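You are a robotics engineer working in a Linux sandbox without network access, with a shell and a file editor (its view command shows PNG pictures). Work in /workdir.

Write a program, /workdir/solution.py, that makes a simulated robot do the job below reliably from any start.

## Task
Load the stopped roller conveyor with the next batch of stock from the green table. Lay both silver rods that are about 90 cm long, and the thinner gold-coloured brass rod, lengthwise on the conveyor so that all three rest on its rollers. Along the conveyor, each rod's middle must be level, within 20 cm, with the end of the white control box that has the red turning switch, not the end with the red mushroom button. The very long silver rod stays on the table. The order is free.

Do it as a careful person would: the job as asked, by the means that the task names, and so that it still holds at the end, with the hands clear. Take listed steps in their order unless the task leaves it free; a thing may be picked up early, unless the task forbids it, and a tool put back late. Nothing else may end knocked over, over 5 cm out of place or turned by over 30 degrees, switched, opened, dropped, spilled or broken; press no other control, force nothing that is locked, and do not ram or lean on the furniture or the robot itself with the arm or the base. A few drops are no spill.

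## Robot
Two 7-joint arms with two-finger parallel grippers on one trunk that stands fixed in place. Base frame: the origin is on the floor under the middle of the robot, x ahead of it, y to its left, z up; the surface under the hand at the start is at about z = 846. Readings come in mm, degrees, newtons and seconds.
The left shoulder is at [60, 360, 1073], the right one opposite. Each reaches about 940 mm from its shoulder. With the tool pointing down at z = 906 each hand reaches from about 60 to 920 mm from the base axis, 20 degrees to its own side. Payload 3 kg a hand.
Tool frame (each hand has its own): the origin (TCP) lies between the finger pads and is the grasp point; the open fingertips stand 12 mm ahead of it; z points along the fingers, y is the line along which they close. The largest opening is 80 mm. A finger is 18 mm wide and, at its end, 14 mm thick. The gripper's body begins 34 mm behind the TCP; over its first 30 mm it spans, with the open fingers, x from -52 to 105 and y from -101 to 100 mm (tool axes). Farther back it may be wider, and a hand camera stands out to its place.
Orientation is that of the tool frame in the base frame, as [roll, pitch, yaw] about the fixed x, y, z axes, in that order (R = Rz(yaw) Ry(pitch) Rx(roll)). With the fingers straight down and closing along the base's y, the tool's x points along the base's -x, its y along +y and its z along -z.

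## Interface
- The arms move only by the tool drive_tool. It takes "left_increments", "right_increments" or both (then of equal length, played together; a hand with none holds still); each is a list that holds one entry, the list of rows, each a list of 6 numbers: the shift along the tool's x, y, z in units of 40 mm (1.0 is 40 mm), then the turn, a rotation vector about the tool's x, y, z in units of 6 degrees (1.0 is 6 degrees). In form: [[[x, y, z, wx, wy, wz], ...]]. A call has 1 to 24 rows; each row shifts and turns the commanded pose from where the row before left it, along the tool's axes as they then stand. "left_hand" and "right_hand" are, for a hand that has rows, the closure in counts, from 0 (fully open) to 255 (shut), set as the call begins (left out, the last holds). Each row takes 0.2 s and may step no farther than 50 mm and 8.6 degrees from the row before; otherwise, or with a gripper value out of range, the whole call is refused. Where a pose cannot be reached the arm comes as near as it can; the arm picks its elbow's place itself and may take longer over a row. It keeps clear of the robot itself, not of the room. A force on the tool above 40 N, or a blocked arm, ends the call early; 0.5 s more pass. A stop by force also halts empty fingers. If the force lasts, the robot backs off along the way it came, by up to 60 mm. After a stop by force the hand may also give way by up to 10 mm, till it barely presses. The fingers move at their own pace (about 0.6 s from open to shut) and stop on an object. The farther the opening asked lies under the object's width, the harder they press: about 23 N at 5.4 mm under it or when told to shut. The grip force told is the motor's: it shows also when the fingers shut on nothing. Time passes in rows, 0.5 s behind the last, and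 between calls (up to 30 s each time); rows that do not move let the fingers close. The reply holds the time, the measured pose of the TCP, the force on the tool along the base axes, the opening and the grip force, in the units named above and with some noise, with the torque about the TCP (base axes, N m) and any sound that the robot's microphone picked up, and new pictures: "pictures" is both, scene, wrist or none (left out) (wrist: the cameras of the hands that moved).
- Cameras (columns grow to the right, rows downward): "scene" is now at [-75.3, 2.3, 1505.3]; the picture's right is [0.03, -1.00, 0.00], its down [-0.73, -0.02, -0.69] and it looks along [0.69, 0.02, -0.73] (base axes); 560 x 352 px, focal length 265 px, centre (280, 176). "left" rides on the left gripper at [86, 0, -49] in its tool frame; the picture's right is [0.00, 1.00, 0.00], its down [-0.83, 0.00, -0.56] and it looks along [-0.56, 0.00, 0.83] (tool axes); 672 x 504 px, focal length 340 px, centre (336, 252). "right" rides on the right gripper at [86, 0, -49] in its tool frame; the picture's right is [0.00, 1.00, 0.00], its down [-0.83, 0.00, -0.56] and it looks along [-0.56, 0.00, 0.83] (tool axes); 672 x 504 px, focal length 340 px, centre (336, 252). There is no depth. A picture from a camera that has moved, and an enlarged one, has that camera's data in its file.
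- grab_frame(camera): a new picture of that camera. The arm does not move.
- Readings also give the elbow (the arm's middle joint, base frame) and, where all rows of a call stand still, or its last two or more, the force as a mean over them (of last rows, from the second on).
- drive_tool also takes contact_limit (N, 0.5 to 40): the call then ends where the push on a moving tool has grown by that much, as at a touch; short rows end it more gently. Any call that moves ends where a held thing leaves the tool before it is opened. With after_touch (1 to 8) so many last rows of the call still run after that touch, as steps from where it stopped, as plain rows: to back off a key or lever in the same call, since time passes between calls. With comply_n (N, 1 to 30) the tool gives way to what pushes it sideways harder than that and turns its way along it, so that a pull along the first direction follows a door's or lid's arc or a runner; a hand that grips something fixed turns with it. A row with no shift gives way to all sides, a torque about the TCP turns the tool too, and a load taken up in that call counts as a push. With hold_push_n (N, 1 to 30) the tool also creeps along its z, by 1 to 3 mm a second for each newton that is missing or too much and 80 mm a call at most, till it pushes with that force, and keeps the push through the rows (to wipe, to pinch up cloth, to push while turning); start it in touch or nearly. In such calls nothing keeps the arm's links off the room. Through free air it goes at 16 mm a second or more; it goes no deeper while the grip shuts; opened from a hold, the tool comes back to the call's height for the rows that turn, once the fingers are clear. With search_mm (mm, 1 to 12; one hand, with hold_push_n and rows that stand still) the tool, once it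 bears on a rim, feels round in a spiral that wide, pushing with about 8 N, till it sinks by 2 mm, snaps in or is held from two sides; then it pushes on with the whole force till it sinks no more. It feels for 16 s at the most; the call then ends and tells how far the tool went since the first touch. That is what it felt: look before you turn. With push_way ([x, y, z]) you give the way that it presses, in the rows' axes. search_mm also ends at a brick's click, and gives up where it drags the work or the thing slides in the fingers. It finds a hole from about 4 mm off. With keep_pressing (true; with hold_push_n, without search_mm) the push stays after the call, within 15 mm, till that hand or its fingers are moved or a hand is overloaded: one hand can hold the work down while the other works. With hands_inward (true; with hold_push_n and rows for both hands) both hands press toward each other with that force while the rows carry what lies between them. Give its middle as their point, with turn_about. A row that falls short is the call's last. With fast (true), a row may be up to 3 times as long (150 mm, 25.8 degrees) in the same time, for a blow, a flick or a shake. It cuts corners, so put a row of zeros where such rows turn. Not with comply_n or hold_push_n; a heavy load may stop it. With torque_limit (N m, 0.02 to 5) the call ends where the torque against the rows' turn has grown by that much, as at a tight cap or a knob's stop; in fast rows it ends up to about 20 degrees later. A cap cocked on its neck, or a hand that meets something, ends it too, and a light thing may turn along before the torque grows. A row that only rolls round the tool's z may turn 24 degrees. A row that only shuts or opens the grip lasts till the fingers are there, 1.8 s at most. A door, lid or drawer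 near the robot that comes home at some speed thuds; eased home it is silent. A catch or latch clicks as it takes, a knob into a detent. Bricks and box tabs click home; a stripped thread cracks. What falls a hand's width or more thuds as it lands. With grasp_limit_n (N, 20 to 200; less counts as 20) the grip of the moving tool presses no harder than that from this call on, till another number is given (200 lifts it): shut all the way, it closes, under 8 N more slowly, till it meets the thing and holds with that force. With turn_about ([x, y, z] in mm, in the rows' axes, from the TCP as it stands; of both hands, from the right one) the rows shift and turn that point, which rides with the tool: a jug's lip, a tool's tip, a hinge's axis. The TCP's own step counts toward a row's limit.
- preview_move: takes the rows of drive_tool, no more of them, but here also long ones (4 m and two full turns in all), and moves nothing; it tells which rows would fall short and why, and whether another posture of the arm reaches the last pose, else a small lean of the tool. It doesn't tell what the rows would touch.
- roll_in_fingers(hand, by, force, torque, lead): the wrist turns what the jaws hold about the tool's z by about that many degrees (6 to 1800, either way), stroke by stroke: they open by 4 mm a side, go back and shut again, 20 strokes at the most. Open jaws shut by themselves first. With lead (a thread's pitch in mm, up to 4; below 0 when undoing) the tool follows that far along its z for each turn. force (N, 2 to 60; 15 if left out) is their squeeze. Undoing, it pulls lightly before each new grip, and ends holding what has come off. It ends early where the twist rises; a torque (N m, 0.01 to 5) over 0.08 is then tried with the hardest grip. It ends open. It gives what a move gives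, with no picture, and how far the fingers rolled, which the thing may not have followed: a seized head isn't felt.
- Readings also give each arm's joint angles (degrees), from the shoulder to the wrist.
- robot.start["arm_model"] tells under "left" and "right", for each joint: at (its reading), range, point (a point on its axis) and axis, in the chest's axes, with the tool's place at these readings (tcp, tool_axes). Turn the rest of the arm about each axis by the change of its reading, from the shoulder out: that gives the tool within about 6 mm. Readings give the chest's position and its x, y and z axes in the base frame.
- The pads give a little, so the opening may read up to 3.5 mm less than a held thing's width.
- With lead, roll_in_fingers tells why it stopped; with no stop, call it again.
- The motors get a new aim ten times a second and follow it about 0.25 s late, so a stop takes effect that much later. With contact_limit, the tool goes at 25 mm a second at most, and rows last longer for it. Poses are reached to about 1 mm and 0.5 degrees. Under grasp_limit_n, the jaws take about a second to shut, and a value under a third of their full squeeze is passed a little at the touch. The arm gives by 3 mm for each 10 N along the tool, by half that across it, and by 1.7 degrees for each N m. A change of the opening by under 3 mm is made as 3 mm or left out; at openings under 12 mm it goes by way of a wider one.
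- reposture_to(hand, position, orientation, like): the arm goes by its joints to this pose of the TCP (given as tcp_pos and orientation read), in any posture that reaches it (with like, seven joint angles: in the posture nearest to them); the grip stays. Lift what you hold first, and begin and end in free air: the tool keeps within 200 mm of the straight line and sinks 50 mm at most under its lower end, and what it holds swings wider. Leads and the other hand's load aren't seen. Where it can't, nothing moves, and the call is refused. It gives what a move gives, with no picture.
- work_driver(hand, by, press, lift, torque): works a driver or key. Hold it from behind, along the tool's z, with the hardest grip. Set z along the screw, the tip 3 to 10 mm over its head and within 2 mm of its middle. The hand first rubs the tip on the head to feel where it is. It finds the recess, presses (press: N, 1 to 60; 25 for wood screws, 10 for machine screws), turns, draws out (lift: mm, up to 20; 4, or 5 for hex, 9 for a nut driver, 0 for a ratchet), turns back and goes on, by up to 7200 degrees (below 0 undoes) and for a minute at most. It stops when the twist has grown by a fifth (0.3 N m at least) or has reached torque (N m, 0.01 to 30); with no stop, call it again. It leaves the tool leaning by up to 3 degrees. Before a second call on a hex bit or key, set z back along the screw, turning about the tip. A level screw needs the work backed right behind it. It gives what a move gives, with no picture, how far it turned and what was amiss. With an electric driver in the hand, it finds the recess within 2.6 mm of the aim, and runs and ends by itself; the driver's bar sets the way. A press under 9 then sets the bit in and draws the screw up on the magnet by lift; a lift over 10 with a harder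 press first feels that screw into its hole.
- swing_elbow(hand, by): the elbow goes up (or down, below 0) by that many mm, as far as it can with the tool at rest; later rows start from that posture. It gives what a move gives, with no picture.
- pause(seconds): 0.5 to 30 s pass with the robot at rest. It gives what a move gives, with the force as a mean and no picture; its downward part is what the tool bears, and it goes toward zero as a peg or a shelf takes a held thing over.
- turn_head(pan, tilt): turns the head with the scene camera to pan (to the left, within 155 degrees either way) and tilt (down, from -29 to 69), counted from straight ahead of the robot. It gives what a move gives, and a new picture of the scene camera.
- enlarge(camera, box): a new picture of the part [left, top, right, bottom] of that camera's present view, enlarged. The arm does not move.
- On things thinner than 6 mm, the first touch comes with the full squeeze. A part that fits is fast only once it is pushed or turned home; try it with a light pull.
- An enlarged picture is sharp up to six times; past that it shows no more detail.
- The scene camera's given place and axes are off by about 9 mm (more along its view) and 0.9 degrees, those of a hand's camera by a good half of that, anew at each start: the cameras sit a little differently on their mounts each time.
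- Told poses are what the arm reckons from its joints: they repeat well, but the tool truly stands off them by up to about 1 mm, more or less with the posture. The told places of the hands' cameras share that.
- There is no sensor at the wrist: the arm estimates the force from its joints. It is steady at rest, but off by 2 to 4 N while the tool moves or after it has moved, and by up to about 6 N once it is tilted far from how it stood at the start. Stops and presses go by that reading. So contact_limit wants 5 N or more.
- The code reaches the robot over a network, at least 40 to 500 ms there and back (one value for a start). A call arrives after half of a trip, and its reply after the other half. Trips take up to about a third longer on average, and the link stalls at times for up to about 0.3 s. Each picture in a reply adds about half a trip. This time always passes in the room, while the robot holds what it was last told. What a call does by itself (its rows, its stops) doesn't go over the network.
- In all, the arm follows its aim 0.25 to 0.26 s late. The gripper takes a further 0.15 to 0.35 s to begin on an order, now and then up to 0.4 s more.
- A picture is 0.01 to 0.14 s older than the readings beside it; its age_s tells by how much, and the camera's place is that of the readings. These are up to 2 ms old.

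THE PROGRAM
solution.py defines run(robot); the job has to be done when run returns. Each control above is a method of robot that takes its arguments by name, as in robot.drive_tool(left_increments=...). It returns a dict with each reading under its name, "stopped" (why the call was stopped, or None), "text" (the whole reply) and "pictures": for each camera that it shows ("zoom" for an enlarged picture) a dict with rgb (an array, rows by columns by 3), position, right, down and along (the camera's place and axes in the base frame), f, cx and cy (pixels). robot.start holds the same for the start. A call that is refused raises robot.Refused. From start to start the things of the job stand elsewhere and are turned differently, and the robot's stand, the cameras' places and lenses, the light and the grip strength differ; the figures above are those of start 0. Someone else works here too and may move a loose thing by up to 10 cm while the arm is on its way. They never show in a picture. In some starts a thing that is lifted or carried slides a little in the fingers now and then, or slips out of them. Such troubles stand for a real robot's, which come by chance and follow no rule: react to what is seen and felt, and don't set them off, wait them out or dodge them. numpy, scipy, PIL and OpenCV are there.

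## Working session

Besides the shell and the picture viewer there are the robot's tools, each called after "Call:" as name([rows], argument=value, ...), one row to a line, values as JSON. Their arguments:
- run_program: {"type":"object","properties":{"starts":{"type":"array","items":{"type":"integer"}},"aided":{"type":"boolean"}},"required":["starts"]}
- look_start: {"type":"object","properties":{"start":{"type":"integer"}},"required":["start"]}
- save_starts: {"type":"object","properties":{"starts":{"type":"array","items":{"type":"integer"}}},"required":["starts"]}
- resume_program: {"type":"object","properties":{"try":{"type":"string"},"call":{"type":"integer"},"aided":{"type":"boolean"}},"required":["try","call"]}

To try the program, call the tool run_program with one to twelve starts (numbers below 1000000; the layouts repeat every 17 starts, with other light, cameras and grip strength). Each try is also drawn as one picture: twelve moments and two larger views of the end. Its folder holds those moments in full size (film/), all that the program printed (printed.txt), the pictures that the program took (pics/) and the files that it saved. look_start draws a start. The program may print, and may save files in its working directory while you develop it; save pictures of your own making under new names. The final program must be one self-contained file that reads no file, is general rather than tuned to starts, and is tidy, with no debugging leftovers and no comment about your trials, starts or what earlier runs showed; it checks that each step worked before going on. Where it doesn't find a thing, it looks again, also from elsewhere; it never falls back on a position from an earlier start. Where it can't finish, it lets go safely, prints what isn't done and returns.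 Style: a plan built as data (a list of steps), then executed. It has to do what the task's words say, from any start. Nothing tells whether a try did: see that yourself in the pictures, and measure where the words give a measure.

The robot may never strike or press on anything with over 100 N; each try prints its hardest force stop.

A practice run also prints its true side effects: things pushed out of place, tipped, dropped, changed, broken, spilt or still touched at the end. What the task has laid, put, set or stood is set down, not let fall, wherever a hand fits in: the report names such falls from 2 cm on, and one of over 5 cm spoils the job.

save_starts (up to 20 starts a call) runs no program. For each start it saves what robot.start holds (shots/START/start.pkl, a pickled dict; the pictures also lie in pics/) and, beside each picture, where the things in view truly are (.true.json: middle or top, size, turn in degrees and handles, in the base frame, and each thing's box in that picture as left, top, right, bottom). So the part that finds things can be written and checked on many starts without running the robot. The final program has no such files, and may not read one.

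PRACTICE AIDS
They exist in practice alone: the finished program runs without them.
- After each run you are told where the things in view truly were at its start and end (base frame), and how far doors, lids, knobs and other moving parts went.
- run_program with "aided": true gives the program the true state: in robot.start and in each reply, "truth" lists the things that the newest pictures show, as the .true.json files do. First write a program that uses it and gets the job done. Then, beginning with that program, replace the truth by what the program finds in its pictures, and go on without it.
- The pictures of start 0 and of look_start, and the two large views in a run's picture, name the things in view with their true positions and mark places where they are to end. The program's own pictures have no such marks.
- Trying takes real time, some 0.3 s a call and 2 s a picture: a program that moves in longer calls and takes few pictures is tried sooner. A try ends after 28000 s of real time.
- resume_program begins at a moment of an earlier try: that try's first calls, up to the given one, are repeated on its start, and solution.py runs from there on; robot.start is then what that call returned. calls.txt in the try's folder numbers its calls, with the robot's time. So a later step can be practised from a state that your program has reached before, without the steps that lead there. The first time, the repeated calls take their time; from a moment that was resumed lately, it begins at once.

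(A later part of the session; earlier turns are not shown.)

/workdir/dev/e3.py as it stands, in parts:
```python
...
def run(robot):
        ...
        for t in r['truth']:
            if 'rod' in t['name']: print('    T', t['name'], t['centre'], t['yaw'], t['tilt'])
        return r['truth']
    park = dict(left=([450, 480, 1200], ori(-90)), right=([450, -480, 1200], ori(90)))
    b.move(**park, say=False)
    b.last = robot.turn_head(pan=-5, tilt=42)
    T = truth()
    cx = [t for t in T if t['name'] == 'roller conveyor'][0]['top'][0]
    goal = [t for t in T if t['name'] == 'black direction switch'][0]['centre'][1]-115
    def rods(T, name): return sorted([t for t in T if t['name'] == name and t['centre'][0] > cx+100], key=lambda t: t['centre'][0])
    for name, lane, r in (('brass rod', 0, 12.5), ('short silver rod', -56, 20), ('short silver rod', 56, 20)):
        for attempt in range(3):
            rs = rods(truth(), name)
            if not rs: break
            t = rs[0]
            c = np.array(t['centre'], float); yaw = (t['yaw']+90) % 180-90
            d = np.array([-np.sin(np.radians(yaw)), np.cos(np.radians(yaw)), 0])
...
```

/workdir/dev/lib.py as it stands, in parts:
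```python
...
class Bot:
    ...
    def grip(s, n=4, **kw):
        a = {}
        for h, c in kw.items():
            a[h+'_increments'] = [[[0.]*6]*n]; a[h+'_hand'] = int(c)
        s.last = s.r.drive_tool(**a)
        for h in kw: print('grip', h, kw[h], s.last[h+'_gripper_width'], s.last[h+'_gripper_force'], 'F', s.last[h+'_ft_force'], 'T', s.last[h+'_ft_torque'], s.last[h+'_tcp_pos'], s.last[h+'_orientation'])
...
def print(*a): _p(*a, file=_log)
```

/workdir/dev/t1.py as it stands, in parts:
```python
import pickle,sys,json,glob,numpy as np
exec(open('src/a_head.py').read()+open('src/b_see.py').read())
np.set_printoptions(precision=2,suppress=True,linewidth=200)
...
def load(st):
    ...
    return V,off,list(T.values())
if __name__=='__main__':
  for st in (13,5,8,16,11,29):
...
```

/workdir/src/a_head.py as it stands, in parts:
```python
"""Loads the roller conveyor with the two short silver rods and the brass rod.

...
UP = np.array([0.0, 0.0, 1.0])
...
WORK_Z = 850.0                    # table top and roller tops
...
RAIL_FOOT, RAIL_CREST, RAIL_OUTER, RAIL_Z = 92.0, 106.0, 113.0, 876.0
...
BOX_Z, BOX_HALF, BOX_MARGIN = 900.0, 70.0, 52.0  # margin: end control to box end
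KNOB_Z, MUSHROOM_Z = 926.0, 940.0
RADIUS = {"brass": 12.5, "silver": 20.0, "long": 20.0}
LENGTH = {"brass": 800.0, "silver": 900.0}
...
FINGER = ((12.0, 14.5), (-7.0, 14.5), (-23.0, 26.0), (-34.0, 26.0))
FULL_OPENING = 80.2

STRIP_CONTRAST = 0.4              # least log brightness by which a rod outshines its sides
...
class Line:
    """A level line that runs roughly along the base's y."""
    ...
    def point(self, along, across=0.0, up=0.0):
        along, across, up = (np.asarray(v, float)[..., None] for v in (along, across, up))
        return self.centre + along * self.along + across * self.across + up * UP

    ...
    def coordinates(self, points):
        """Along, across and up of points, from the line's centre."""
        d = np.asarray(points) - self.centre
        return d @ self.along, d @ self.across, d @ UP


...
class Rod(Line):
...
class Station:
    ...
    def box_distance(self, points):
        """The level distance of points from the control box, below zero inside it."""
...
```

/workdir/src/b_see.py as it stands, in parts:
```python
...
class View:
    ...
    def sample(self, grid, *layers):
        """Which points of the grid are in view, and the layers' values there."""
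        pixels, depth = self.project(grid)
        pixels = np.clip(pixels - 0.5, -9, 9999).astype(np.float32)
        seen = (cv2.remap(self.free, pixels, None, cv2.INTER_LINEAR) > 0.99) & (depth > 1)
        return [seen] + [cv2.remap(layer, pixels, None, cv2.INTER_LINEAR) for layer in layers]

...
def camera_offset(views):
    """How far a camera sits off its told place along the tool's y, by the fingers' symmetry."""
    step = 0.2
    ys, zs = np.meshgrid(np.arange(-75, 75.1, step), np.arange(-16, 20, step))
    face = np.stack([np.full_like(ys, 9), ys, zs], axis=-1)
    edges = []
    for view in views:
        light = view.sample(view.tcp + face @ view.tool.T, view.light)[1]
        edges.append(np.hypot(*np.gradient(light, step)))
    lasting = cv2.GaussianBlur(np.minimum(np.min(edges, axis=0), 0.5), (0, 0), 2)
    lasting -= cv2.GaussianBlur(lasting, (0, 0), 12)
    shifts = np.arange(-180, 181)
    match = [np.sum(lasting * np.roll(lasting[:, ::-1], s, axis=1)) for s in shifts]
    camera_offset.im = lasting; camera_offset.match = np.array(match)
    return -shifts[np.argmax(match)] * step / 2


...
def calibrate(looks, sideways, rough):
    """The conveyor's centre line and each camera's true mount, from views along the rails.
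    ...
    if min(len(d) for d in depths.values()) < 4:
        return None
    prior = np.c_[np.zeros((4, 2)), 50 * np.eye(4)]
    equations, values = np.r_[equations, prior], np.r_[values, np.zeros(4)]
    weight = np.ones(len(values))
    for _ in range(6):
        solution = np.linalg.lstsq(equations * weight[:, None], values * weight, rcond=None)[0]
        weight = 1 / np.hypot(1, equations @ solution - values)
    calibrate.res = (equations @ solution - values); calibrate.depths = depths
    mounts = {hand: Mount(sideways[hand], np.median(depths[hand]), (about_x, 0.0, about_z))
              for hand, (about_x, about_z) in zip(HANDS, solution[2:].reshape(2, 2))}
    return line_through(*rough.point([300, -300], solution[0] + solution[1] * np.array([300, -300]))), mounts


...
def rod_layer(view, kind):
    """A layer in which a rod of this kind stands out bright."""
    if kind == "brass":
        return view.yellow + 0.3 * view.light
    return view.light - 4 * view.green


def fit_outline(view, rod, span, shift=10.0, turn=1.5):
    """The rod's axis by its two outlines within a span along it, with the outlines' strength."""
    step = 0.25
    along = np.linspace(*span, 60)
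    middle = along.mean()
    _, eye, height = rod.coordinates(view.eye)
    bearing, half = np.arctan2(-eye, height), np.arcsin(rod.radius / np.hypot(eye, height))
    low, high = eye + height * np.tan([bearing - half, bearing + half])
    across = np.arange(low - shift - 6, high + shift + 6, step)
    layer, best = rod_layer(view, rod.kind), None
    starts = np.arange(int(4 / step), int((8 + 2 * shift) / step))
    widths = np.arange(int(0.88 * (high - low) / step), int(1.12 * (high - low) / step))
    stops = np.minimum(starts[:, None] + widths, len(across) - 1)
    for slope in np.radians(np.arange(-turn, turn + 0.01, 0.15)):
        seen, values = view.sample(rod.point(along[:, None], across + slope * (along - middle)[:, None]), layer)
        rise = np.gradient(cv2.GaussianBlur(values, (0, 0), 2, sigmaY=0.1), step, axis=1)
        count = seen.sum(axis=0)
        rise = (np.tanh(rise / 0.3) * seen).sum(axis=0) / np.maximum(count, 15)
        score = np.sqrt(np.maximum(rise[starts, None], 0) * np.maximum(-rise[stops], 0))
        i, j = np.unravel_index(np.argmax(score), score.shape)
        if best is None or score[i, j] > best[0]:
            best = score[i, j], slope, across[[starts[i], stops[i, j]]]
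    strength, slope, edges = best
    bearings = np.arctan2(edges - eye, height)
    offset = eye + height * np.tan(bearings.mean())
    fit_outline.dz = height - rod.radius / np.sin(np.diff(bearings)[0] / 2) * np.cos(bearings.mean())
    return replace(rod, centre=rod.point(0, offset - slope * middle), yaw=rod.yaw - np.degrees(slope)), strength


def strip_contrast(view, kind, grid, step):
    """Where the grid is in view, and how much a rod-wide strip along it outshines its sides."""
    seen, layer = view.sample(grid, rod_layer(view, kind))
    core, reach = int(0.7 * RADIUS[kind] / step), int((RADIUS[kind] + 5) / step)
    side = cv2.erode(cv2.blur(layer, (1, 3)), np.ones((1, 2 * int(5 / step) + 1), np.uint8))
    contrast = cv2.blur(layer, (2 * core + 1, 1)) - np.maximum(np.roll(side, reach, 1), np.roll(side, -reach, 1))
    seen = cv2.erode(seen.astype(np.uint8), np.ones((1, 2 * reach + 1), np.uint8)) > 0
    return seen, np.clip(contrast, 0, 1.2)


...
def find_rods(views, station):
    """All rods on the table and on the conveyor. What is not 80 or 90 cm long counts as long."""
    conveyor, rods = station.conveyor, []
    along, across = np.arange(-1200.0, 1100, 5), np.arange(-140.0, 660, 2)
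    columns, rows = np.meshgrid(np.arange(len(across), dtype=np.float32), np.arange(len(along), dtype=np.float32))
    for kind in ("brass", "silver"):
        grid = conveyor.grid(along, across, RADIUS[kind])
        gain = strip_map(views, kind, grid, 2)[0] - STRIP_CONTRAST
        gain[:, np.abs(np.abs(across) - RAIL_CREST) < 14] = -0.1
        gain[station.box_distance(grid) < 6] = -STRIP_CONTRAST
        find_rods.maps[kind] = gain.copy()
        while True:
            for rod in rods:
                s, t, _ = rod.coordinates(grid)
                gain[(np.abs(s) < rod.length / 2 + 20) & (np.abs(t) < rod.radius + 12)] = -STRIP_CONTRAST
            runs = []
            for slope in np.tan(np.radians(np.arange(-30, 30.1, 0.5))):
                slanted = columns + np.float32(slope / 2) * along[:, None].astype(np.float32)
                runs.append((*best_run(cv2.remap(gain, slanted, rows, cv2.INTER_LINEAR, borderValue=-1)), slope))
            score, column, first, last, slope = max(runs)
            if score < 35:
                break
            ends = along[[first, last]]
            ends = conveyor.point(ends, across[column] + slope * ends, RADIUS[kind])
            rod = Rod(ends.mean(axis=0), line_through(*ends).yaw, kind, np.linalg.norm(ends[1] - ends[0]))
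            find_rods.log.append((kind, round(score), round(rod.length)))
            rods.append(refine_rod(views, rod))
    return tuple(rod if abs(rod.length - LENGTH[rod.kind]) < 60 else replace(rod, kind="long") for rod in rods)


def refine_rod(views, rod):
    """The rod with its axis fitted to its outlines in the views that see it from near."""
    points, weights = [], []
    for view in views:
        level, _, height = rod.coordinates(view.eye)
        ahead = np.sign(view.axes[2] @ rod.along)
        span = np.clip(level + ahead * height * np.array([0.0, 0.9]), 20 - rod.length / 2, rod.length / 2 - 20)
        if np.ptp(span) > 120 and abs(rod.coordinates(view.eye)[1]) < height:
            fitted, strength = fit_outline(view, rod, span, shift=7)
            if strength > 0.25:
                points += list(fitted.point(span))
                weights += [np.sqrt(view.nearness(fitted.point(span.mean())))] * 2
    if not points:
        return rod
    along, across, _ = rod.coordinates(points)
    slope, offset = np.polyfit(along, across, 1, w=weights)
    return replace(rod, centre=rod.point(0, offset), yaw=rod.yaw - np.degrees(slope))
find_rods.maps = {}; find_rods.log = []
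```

View /workdir/pics/a.png

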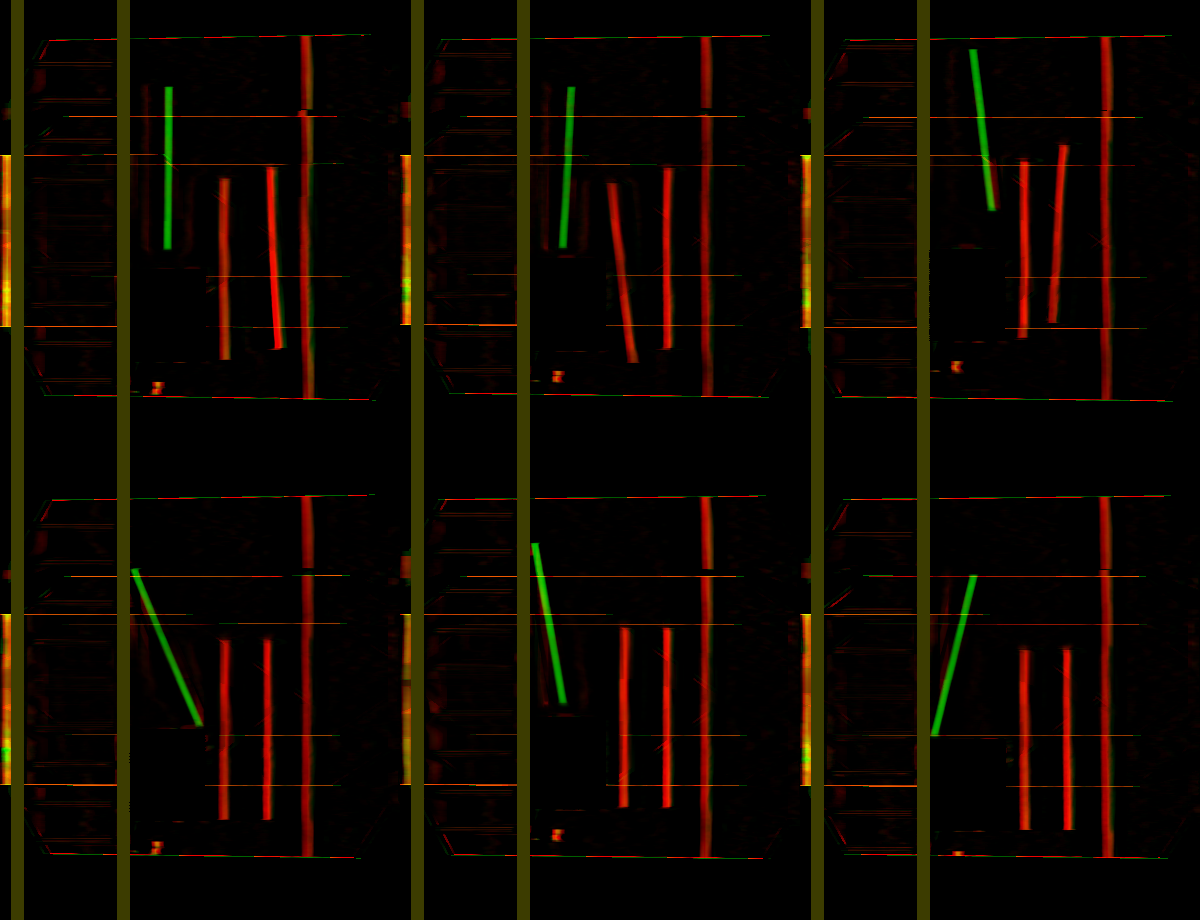

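```bash
cd /workdir && python3 - <<'E'
s=open('src/b_see.py').read()
s=s.replace("    camera_offset.im = lasting; camera_offset.match = np.array(match)\n","")
s=s.replace("    calibrate.res = (equations @ solution - values); calibrate.depths = depths\n","")
s=s.replace("        find_rods.maps[kind] = gain.copy()\n","").replace("            find_rods.log.append((kind, round(score), round(rod.length)))\n","").replace("find_rods.maps = {}; find_rods.log = []\n","")
s=s.replace("np.ones((1, 2 * reach + 1), np.uint8)) > 0","np.ones((3, 2 * reach + 1), np.uint8)) > 0")
s=s.replace("""        gain[:, np.abs(np.abs(across) - RAIL_CREST) < 14] = -0.1
""","""        gain[:, np.abs(across - RAIL_CREST) < 14] = -0.1
        gain[:, across < -RAIL_FOOT] = -STRIP_CONTRAST
""")
a=s.index('def fit_outline'); b=s.index('def strip_contrast')
s=s[:a]+'''def fit_outline(view, rod, span, shift, turn=1.5, size=0.12):
    """The rod as its two outlines show it within a span along it, or None; and how much
    higher than thought their distance makes it lie. The search covers a sideways shift,
    a turn and a share by which the rod may look wider or narrower."""
    step = 0.25
    along = np.linspace(*span, 60)
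    middle = along.mean()
    _, eye, height = rod.coordinates(view.eye)
    bearing, half = np.arctan2(-eye, height), np.arcsin(rod.radius / np.hypot(eye, height))
    low, high = eye + height * np.tan([bearing - half, bearing + half])
    slack = shift + size * (high - low) / 2
    across = np.arange(low - slack - 3, high + slack + 3, step)
    starts = np.arange(int(3 / step), int((3 + 2 * slack) / step))
    widths = np.arange(int((1 - size) * (high - low) / step), int((1 + size) * (high - low) / step))
    stops = np.minimum(starts[:, None] + widths, len(across) - 1)
    layer, fits = rod_layer(view, rod.kind), []
    for slope in np.radians(np.arange(-turn, turn + 0.01, 0.15)):
        seen, values = view.sample(rod.point(along[:, None], across + slope * (along - middle)[:, None]), layer)
        rise = np.gradient(cv2.GaussianBlur(values, (0, 0), 2, sigmaY=0.1), step, axis=1)
        rise = (np.tanh(rise / 0.3) * seen).sum(axis=0) / np.maximum(seen.sum(axis=0), 15)
        score = np.sqrt(np.maximum(rise[starts, None], 0) * np.maximum(-rise[stops], 0))
        i, j = np.unravel_index(np.argmax(score), score.shape)
        fits.append((score[i, j], slope, across[starts[i]], across[stops[i, j]]))
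    strength, slope, *edges = max(fits)
    if strength < 0.25:
        return None, 0.0
    bearings = np.arctan2(np.array(edges) - eye, height)
    offset = eye + height * np.tan(bearings.mean())
    below_eye = rod.radius / np.sin(np.ptp(bearings) / 2) * np.cos(bearings.mean())
    fitted = replace(rod, centre=rod.point(0, offset - slope * middle), yaw=rod.yaw - np.degrees(slope))
    return fitted, height - below_eye


'''+s[b:]
s=s.replace('''            fitted, strength = fit_outline(view, rod, span, shift=7)
            if strength > 0.25:
''','''            fitted, _ = fit_outline(view, rod, span, shift=6)
            if fitted is not None:
''')
s+='''

def ends_agree(views, rod):
    """Whether the views that look down on an end of the rod show it where it was."""
    along = np.arange(-75.0, 76, 5)
    for view, sign in itertools.product(views, (-1, 1)):
        grid = rod.grid(sign * (rod.length / 2 + along), np.arange(-50.0, 51, 2))
        seen, contrast = strip_contrast(view, rod.kind, grid, 2)
        seen = seen[:, 25] & (np.linalg.norm(grid[:, 25] - view.eye, axis=1) < 1.5 * (view.eye[2] - rod.centre[2]))
        inside, outside = contrast[seen & (along < -25), 25], contrast[seen & (along > 25), 25]
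        if len(inside) > 2 and np.median(inside) < 0.5 * STRIP_CONTRAST:
            return False
        if len(outside) > 2 and np.median(outside) > STRIP_CONTRAST:
            return False
    return True


'''
open('src/b_see.py','w').write(s)
E
cat > src/c_plan.py <<'E'
# ---------------------------------------------------------------- planning

def tool_axes(hand, yaw, lean=0.0, nod=0.0):
    """Fingers down and closing across a line of this yaw, the camera on the outer side.
    Lean tips the fingers toward the table, nod tips them toward the left."""
    turn = Rotation.from_euler("xyz", [nod, -lean, yaw], degrees=True)
    spin = Rotation.from_euler("z", -90 * SIDE[hand], degrees=True)
    return (turn * spin).as_matrix() @ np.diag([-1.0, 1.0, -1.0])


def reachable(hand, position, tool):
    """Whether the wrist lies within the shell that the arm spans from its shoulder."""
    wrist = position - 207 * tool[:, 2] - SHOULDER * [1, SIDE[hand], 1]
    axial = wrist @ tool[:, 2]
    return 190 < np.hypot(np.linalg.norm(wrist - axial * tool[:, 2]) - 88, axial) < 712


def gripper_points(opening):
    """Points on the gripper's outside and underside, in tool axes."""
    zs = np.arange(12.0, -34, -2)
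    thickness = np.interp(-zs, [-z for z, _ in FINGER], [t for _, t in FINGER])
    fingers = [(x, side * (opening / 2 + t), z) for x in (-9, 9) for side in (-1, 1) for z, t in zip(zs, thickness)]
    slabs = [(x, y, z) for xs, half, z in BODY for x in xs for y in np.linspace(-half, half, half // 5)]
    return np.array(fingers + slabs)


def clearance(points, station, moved):
    """The least distance from the points to the rails, the box and all rods but the moved one."""
    height = points[..., 2]
    across = np.abs(station.conveyor.coordinates(points)[1])
    slope = np.arctan2(RAIL_CREST - RAIL_FOOT, RAIL_Z - WORK_Z)
    rail = (RAIL_FOOT - across) * np.cos(slope) + (height - WORK_Z) * np.sin(slope)
    box = station.box_distance(points)
    mushroom = np.linalg.norm((points - station.mushroom)[..., :2], axis=-1) - 35
    distances = [np.maximum.reduce([rail, across - RAIL_OUTER, height - RAIL_Z]),
                 np.maximum(box, height - BOX_Z),
                 np.maximum(box + 10, height - KNOB_Z),
                 np.maximum(mushroom, height - MUSHROOM_Z)]
    for rod in station.rods:
        if rod is not moved:
            along, aside, up = rod.coordinates(points)
            distances.append(np.maximum(np.hypot(aside, up) - rod.radius, np.abs(along) - rod.length / 2))
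    return min(d.min() for d in distances)


@dataclass(frozen=True)
class Grip:
    """Where a hand takes a rod: along it from its middle, and how far past its axis."""
    hand: str
    along: float
    depth: float

    def pose(self, rod, lean, back=0.0):
        tool = tool_axes(self.hand, rod.yaw, lean)
        return rod.point(self.along) + (self.depth - back) * tool[:, 2], tool


@dataclass
class Transfer:
    """One rod's way: where it lies, how it is taken, and where it goes."""
    rod: Rod
    target: Rod
    grips: tuple
    lean: float
    route: tuple = ()

    @property
    def opening(self):
        return 2 * (self.rod.radius + FINGER_PLAY)

    def poses(self, rod, lean, back=0.0):
        return {grip.hand: grip.pose(rod, lean, back) for grip in self.grips}


def raised(rod, by):
    return replace(rod, centre=rod.centre + by * UP)


def between(a, b, share):
    return replace(a, centre=a.centre + share * (b.centre - a.centre), yaw=a.yaw + share * (b.yaw - a.yaw))


def plan_route(station, rod, target):
    """Three places of the carried rod: lifted, over the conveyor, over its lane; as low as is safe."""
    level = station.conveyor.coordinates(rod.centre)[0]
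    lane = station.conveyor.coordinates(target.centre)[1]
    entry = replace(target, centre=station.conveyor.point(level, max(lane, 0), rod.radius))
    shares, along = np.linspace(0, 1, 30), np.linspace(-rod.length / 2, rod.length / 2, 40)
    swept = np.array([between(a, b, share).grid(along, rod.radius * np.array([-1, 0, 1]), -rod.radius)
                      for a, b in ((rod, entry), (entry, target)) for share in shares])
    for lift in range(45, 160, 5):
        if clearance(swept + (lift - CARRY_MARGIN[rod.kind]) * UP, station, rod) > 2:
            break
    return tuple(raised(place, lift) for place in (rod, entry, target))


def rate_grip(station, grip, rod, lean, back):
    """How good a grip is on a rod that lies there; None where it can't be had."""
    position, tool = grip.pose(rod, lean)
    points = position + gripper_points(2 * (rod.radius + FINGER_PLAY)) @ tool.T
    if points[:, 2].min() < WORK_Z + 1.4:
        return None
    if not (reachable(grip.hand, position, tool) and reachable(grip.hand, *grip.pose(rod, lean, back))):
        return None
    return points


def plan_transfer(station, rod, lane, failed):
    """The best way to take the rod and lay it in the lane, unlike the ways that failed; or None."""
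    shape = gripper_points(2 * (rod.radius + FINGER_PLAY))

    def room(grip, place, lean):
        position, tool = grip.pose(place, lean)
        points = position + shape @ tool.T
        fits = reachable(grip.hand, position, tool) and reachable(grip.hand, *grip.pose(place, lean, APPROACH))
        return clearance(points, station, rod) if fits and points[:, 2].min() > WORK_Z + 1.4 else -np.inf

    def merit(grip, free, liked):
        tried = sum(g.hand == grip.hand and abs(g.along - grip.along) < 30 for t in failed for g in t.grips)
        return 3 * min(free, 3) + 0.6 * grip.depth - abs(grip.along - liked) / 60 - 3 * tried

    targets = [replace(rod, centre=station.conveyor.point(station.goal + shift, lane, rod.radius),
                       yaw=station.conveyor.yaw) for shift in (0, -30, -60, -90, 30, 60)]
    best = None
    for spans in HOLDS[rod.kind]:
        options = {hand: [Grip(hand, along, depth) for along in np.arange(low, high + 1, 15.0)
                          for depth in (4, 2, 0, -1, -2.5, -4)] for hand, (low, high, _) in spans.items()}
        grips = list(itertools.chain(*options.values()))
        picking = {lean: {g: room(g, rod, lean) for g in grips} for lean in (0, 3, 6, 9, 12, 15)}
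        for target in targets:
            placing = {g: room(g, target, 0) for g in grips}
            for lean, picked in picking.items():
                free = {g: min(picked[g], placing[g] + 1) for g in grips}
                chosen = [max(options[hand], key=lambda g: merit(g, free[g], spans[hand][2])) for hand in spans]
                if min(free[g] for g in chosen) < -4:
                    continue
                score = np.mean([merit(g, free[g], spans[g.hand][2]) for g in chosen]) - 0.2 * lean
                score -= abs(station.conveyor.coordinates(target.centre)[0] - station.goal) / 100
                if best is None or score > best[0]:
                    best = score, Transfer(rod, target, tuple(chosen), lean)
                    plan_transfer.free = [(round(picked[g], 1), round(placing[g], 1)) for g in chosen]
    if best is None:
        return None
    return replace(best[1], route=plan_route(station, rod, best[1].target))


E
python3 - <<'E'
s=open('/workdir/src/c_plan.py').read()
a=s.index('def rate_grip'); b=s.index('def plan_transfer')
open('/workdir/src/c_plan.py','w').write(s[:a]+s[b:])
h=open('/workdir/src/a_head.py').read()
h=h.replace('''FULL_OPENING = 80.2
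''','''BODY = (((-32, 0, 32), 101, -34), ((-52,), 101, -47), ((70, 105), 45, -38))  # xs, half width, z
FULL_OPENING = 80.2
SHOULDER = np.array([60.0, 360.0, 1073.0])

# The job: the rods in their order, each with its lane across the conveyor.
LOADS = (("brass", -60.0), ("silver", 53.0), ("silver", -8.0))
# Ways to hold a rod: for each hand the first, the last and the liked place along it.
HOLDS = {"brass": ({"right": (0, 0, 0)}, {"left": (0, 0, 0)}),
         "silver": ({"left": (-120, 400, 250), "right": (-390, -360, -375)},)}
FINGER_PLAY = 2.5                 # between each open finger and the rod
APPROACH, HOVER = 130.0, 50.0     # heights of the TCP over a rod
CARRY_MARGIN = {"brass": 25.0, "silver": 35.0}
''').replace('UP = np','SIDE = {"left": 1, "right": -1}\nUP = np')
open('/workdir/src/a_head.py','w').write(h)
E
cat > dev/t6.py <<'E'
import json,sys,time,glob
exec(open('src/a_head.py').read()+open('src/b_see.py').read()+open('src/c_plan.py').read())
np.set_printoptions(precision=1,suppress=True,linewidth=200)
def truth(st):
    T={}
    for f in glob.glob(f'shots/{st}/pics/*.true.json'):
        j=json.load(open(f)); j=j['things'] if isinstance(j,dict) else j
        for t in j: T[(t['name'],tuple(t.get('centre',t.get('top',[]))))]=t
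    return list(T.values())
def station(st):
    T=truth(st); g=lambda n:[t for t in T if t['name']==n]
    cx=g('roller conveyor')[0]['top'][0]
    sw=[t['centre'][1]-o for n,o in (('red power switch',0),('black direction switch',70),('green start button',135),('black stop button',200),('red emergency stop',340)) for t in g(n)][0]
    rods=[Rod(np.array(t['centre'][:2]+[850+RADIUS[k]],float),(t['yaw']+90)%180-90,k,LENGTH[k]) for n,k in (('brass rod','brass'),('short silver rod','silver')) for t in g(n)]
    rods.append(Rod(np.array([cx+464,-150,870.]),0,'long',2800))
    return Station(Line(np.array([cx,0,850.]),0),np.array([cx+195,sw,900.]),np.array([cx+195,sw+345,900.]),tuple(rods))
if __name__=='__main__':
  for st in range(17):
    try: S=station(st)
    except Exception as e: print(st,'no truth',e); continue
    print(st,'cx',S.conveyor.centre[0],'goal',S.goal,len(S.rods))
    for kind,lane in LOADS:
        c=sorted([r for r in S.rods if r.kind==kind and r.centre[0]>S.conveyor.centre[0]+100],key=lambda r:r.centre[0])
        if not c: continue
        t0=time.time(); t=plan_transfer(S,c[0],lane,[])
        if t is None: print('   NONE',c[0]); continue
        print('   ',kind,c[0].centre[:2],[(g.hand[0],int(g.along),g.depth) for g in t.grips],'lean',t.lean,'y',t.target.centre[1]-S.goal,'lift',t.route[0].centre[2]-c[0].centre[2],np.array(plan_transfer.free).ravel(),'%.1fs'%(time.time()-t0))
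        S=replace(S,rods=tuple(t.target if r is c[0] else r for r in S.rods))
E
ls shots/0 shots/0/pics; python3 dev/t6.py
```

```text
shots/0:
pics
start.pkl

shots/0/pics:
000_left.json
000_left.png
000_left.true.json
000_right.json
000_right.png
000_right.true.json
000_scene.json
000_scene.png
000_scene.true.json
0 cx 475.0 goal 143.0 4
    brass [ 641. -298.] [('r', 0, -1)] lean 0 y 0.0 lift 55.0 [11.6  2.9] 0.0s
    silver [800. 204.] [('l', -105, 4), ('r', -375, 4)] lean 0 y 0.0 lift 130.0 [4.5 3.7 4.5 3.7] 0.9s
    silver [865. 140.] [('l', 255, 2), ('r', -375, 2)] lean 6 y 0.0 lift 130.0 [16.6  2.4 16.6  2.4] 0.8s
1 cx 425.0 goal 143.0 4
    brass [ 632. -304.] [('r', 0, -1)] lean 0 y 0.0 lift 55.0 [7.6 2.9] 0.0s
    silver [730. 140.] [('l', -45, 4), ('r', -375, 4)] lean 0 y 0.0 lift 130.0 [ 4.   3.7 10.5  3.7] 0.9s
    silver [815. 140.] [('l', 255, 2), ('r', -375, 2)] lean 0 y 0.0 lift 130.0 [12.4  2.4 12.4  2.4] 0.9s
2 cx 425.0 goal 43.0 4
    brass [ 639. -564.] [('r', 0, -1)] lean 0 y 0.0 lift 55.0 [21.5  2.9] 0.0s
    silver [730.  40.] [('l', -45, 4), ('r', -375, 4)] lean 0 y 0.0 lift 130.0 [ 4.   3.7 10.5  3.7] 0.9s
    silver [815.  40.] [('l', 255, 2), ('r', -375, 2)] lean 0 y 0.0 lift 130.0 [12.4  2.4 12.4  2.4] 0.9s
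3 cx 425.0 goal 93.0 4
    brass [ 612. -537.] [('r', 0, -1)] lean 0 y 0.0 lift 55.0 [21.5  2.9] 0.0s
    silver [730.  90.] [('l', -45, 4), ('r', -375, 4)] lean 0 y 0.0 lift 130.0 [ 4.   3.7 10.5  3.7] 0.9s
    silver [815.  90.] [('l', 255, 2), ('r', -375, 2)] lean 0 y 0.0 lift 130.0 [12.4  2.4 12.4  2.4] 0.9s
4 cx 425.0 goal 93.0 4
    brass [ 619. -379.] [('r', 0, -1)] lean 0 y 0.0 lift 55.0 [9.9 2.9] 0.0s
    silver [730.  90.] [('l', -45, 4), ('r', -375, 4)] lean 0 y 0.0 lift 130.0 [ 4.   3.7 10.5  3.7] 0.9s
    silver [815.  90.] [('l', 255, 2), ('r', -375, 2)] lean 0 y 0.0 lift 130.0 [12.4  2.4 12.4  2.4] 0.9s
5 cx 425.0 goal 93.0 4
    brass [ 619. -367.] [('r', 0, -1)] lean 0 y 0.0 lift 55.0 [21.5  2.9] 0.0s
    silver [725. 160.] [('l', -105, 4), ('r', -375, 4)] lean 0 y 0.0 lift 130.0 [-1.8  3.7 10.8  3.7] 0.9s
    silver [815.  90.] [('l', 255, 2), ('r', -375, 2)] lean 0 y 0.0 lift 130.0 [12.4  2.4 12.4  2.4] 0.9s
6 cx 425.0 goal 93.0 4
    brass [ 596. -345.] [('r', 0, -1)] lean 0 y 0.0 lift 55.0 [16.7  2.9] 0.0s
    silver [730.  90.] [('l', -45, 4), ('r', -375, 4)] lean 0 y 0.0 lift 130.0 [ 4.   3.7 10.5  3.7] 0.9s
    silver [815.  90.] [('l', 255, 2), ('r', -375, 2)] lean 0 y 0.0 lift 130.0 [12.4  2.4 12.4  2.4] 0.8s
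7 cx 375.0 goal 143.0 4
    brass [ 543. -318.] [('r', 0, -1)] lean 0 y 0.0 lift 55.0 [13.7  2.9] 0.0s
    silver [680. 140.] [('l', -45, 4), ('r', -375, 4)] lean 0 y 0.0 lift 130.0 [ 4.   3.7 10.5  3.7] 0.9s
    silver [765. 140.] [('l', 255, 2), ('r', -375, 2)] lean 0 y 0.0 lift 130.0 [12.4  2.4 12.4  2.4] 0.9s
8 cx 425.0 goal 43.0 4
    brass [ 647. -560.] [('r', 0, -1)] lean 0 y 0.0 lift 55.0 [21.5  2.9] 0.0s
    silver [730.  40.] [('l', -45, 4), ('r', -375, 4)] lean 0 y 0.0 lift 130.0 [4.  3.7 9.4 3.7] 0.9s
    silver [796. -40.] [('l', 255, 0), ('r', -375, 2)] lean 0 y 0.0 lift 130.0 [ 4.   2.5 12.2  2.4] 0.8s
9 cx 425.0 goal 143.0 4
    brass [ 653. -389.] [('r', 0, -1)] lean 0 y 0.0 lift 55.0 [21.5  2.9] 0.0s
    silver [750. 158.] [('l', -60, 4), ('r', -375, 4)] lean 0 y 0.0 lift 130.0 [5.2 3.7 9.7 3.7] 0.9s
    silver [815. 140.] [('l', 255, 2), ('r', -375, 2)] lean 0 y 0.0 lift 130.0 [12.4  2.4 12.4  2.4] 0.9s
10 cx 425.0 goal 143.0 4
    brass [ 570. -426.] [('r', 0, -4)] lean 0 y 0.0 lift 55.0 [0.5 4.3] 0.0s
    silver [730. 140.] [('l', -45, 4), ('r', -375, 4)] lean 0 y 0.0 lift 130.0 [ 4.   3.7 10.5  3.7] 0.9s
    silver [815. 140.] [('l', 255, 2), ('r', -375, 2)] lean 0 y 0.0 lift 130.0 [12.4  2.4 12.4  2.4] 0.9s
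11 cx 375.0 goal 93.0 4
    brass [ 532. -385.] [('r', 0, -1)] lean 0 y 0.0 lift 55.0 [6.1 2.9] 0.0s
    silver [680.  90.] [('l', -45, 4), ('r', -375, 4)] lean 0 y 0.0 lift 130.0 [ 4.   3.7 10.5  3.7] 0.9s
    silver [765.  90.] [('l', 255, 2), ('r', -375, 2)] lean 0 y 0.0 lift 130.0 [12.4  2.4 12.4  2.4] 0.9s
12 cx 425.0 goal 193.0 4
    brass [ 592. -228.] [('r', 0, -1)] lean 0 y 0.0 lift 55.0 [12.3  2.9] 0.0s
    silver [730. 190.] [('l', -45, 4), ('r', -375, 4)] lean 0 y 0.0 lift 130.0 [ 4.   3.7 10.5  3.7] 0.9s
    silver [815. 190.] [('l', 255, 2), ('r', -375, 2)] lean 0 y 0.0 lift 130.0 [12.4  2.4 12.4  2.4] 0.9s
13 cx 475.0 goal 143.0 4
    brass [ 671. -365.] [('r', 0, -1)] lean 0 y 0.0 lift 55.0 [21.3  2.9] 0.0s
    silver [780. 140.] [('l', -45, 4), ('r', -375, 4)] lean 0 y 0.0 lift 130.0 [ 4.   3.7 10.1  3.7] 0.9s
    silver [879.  86.] [('l', 165, 0), ('r', -375, 0)] lean 9 y 0.0 lift 130.0 [-0.7  2.5  8.6  2.5] 0.7s
14 cx 375.0 goal 93.0 4
    brass [ 585. -343.] [('r', 0, -1)] lean 0 y 0.0 lift 55.0 [7.7 2.9] 0.0s
    silver [680.  90.] [('l', -45, 4), ('r', -375, 4)] lean 0 y 0.0 lift 130.0 [ 4.   3.7 10.5  3.7] 0.9s
    silver [765.  90.] [('l', 255, 2), ('r', -375, 2)] lean 0 y 0.0 lift 130.0 [12.4  2.4 12.4  2.4] 0.9s
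15 cx 425.0 goal 93.0 4
    brass [ 661. -496.] [('r', 0, -1)] lean 0 y 0.0 lift 55.0 [21.5  2.9] 0.0s
    silver [730.  90.] [('l', -45, 4), ('r', -375, 4)] lean 0 y 0.0 lift 130.0 [ 4.   3.7 10.5  3.7] 0.9s
    silver [815.  90.] [('l', 255, 2), ('r', -375, 2)] lean 0 y 0.0 lift 130.0 [12.4  2.4 12.4  2.4] 0.9s
16 cx 425.0 goal 143.0 4
    brass [ 616. -271.] [('r', 0, -1)] lean 0 y 0.0 lift 55.0 [8.9 2.9] 0.0s
    silver [730. 140.] [('l', -45, 4), ('r', -375, 4)] lean 0 y 0.0 lift 130.0 [ 4.   3.7 10.5  3.7] 0.9s
    silver [815. 140.] [('l', 255, 2), ('r', -375, 2)] lean 0 y 0.0 lift 130.0 [12.4  2.4 12.4  2.4] 0.9s
```

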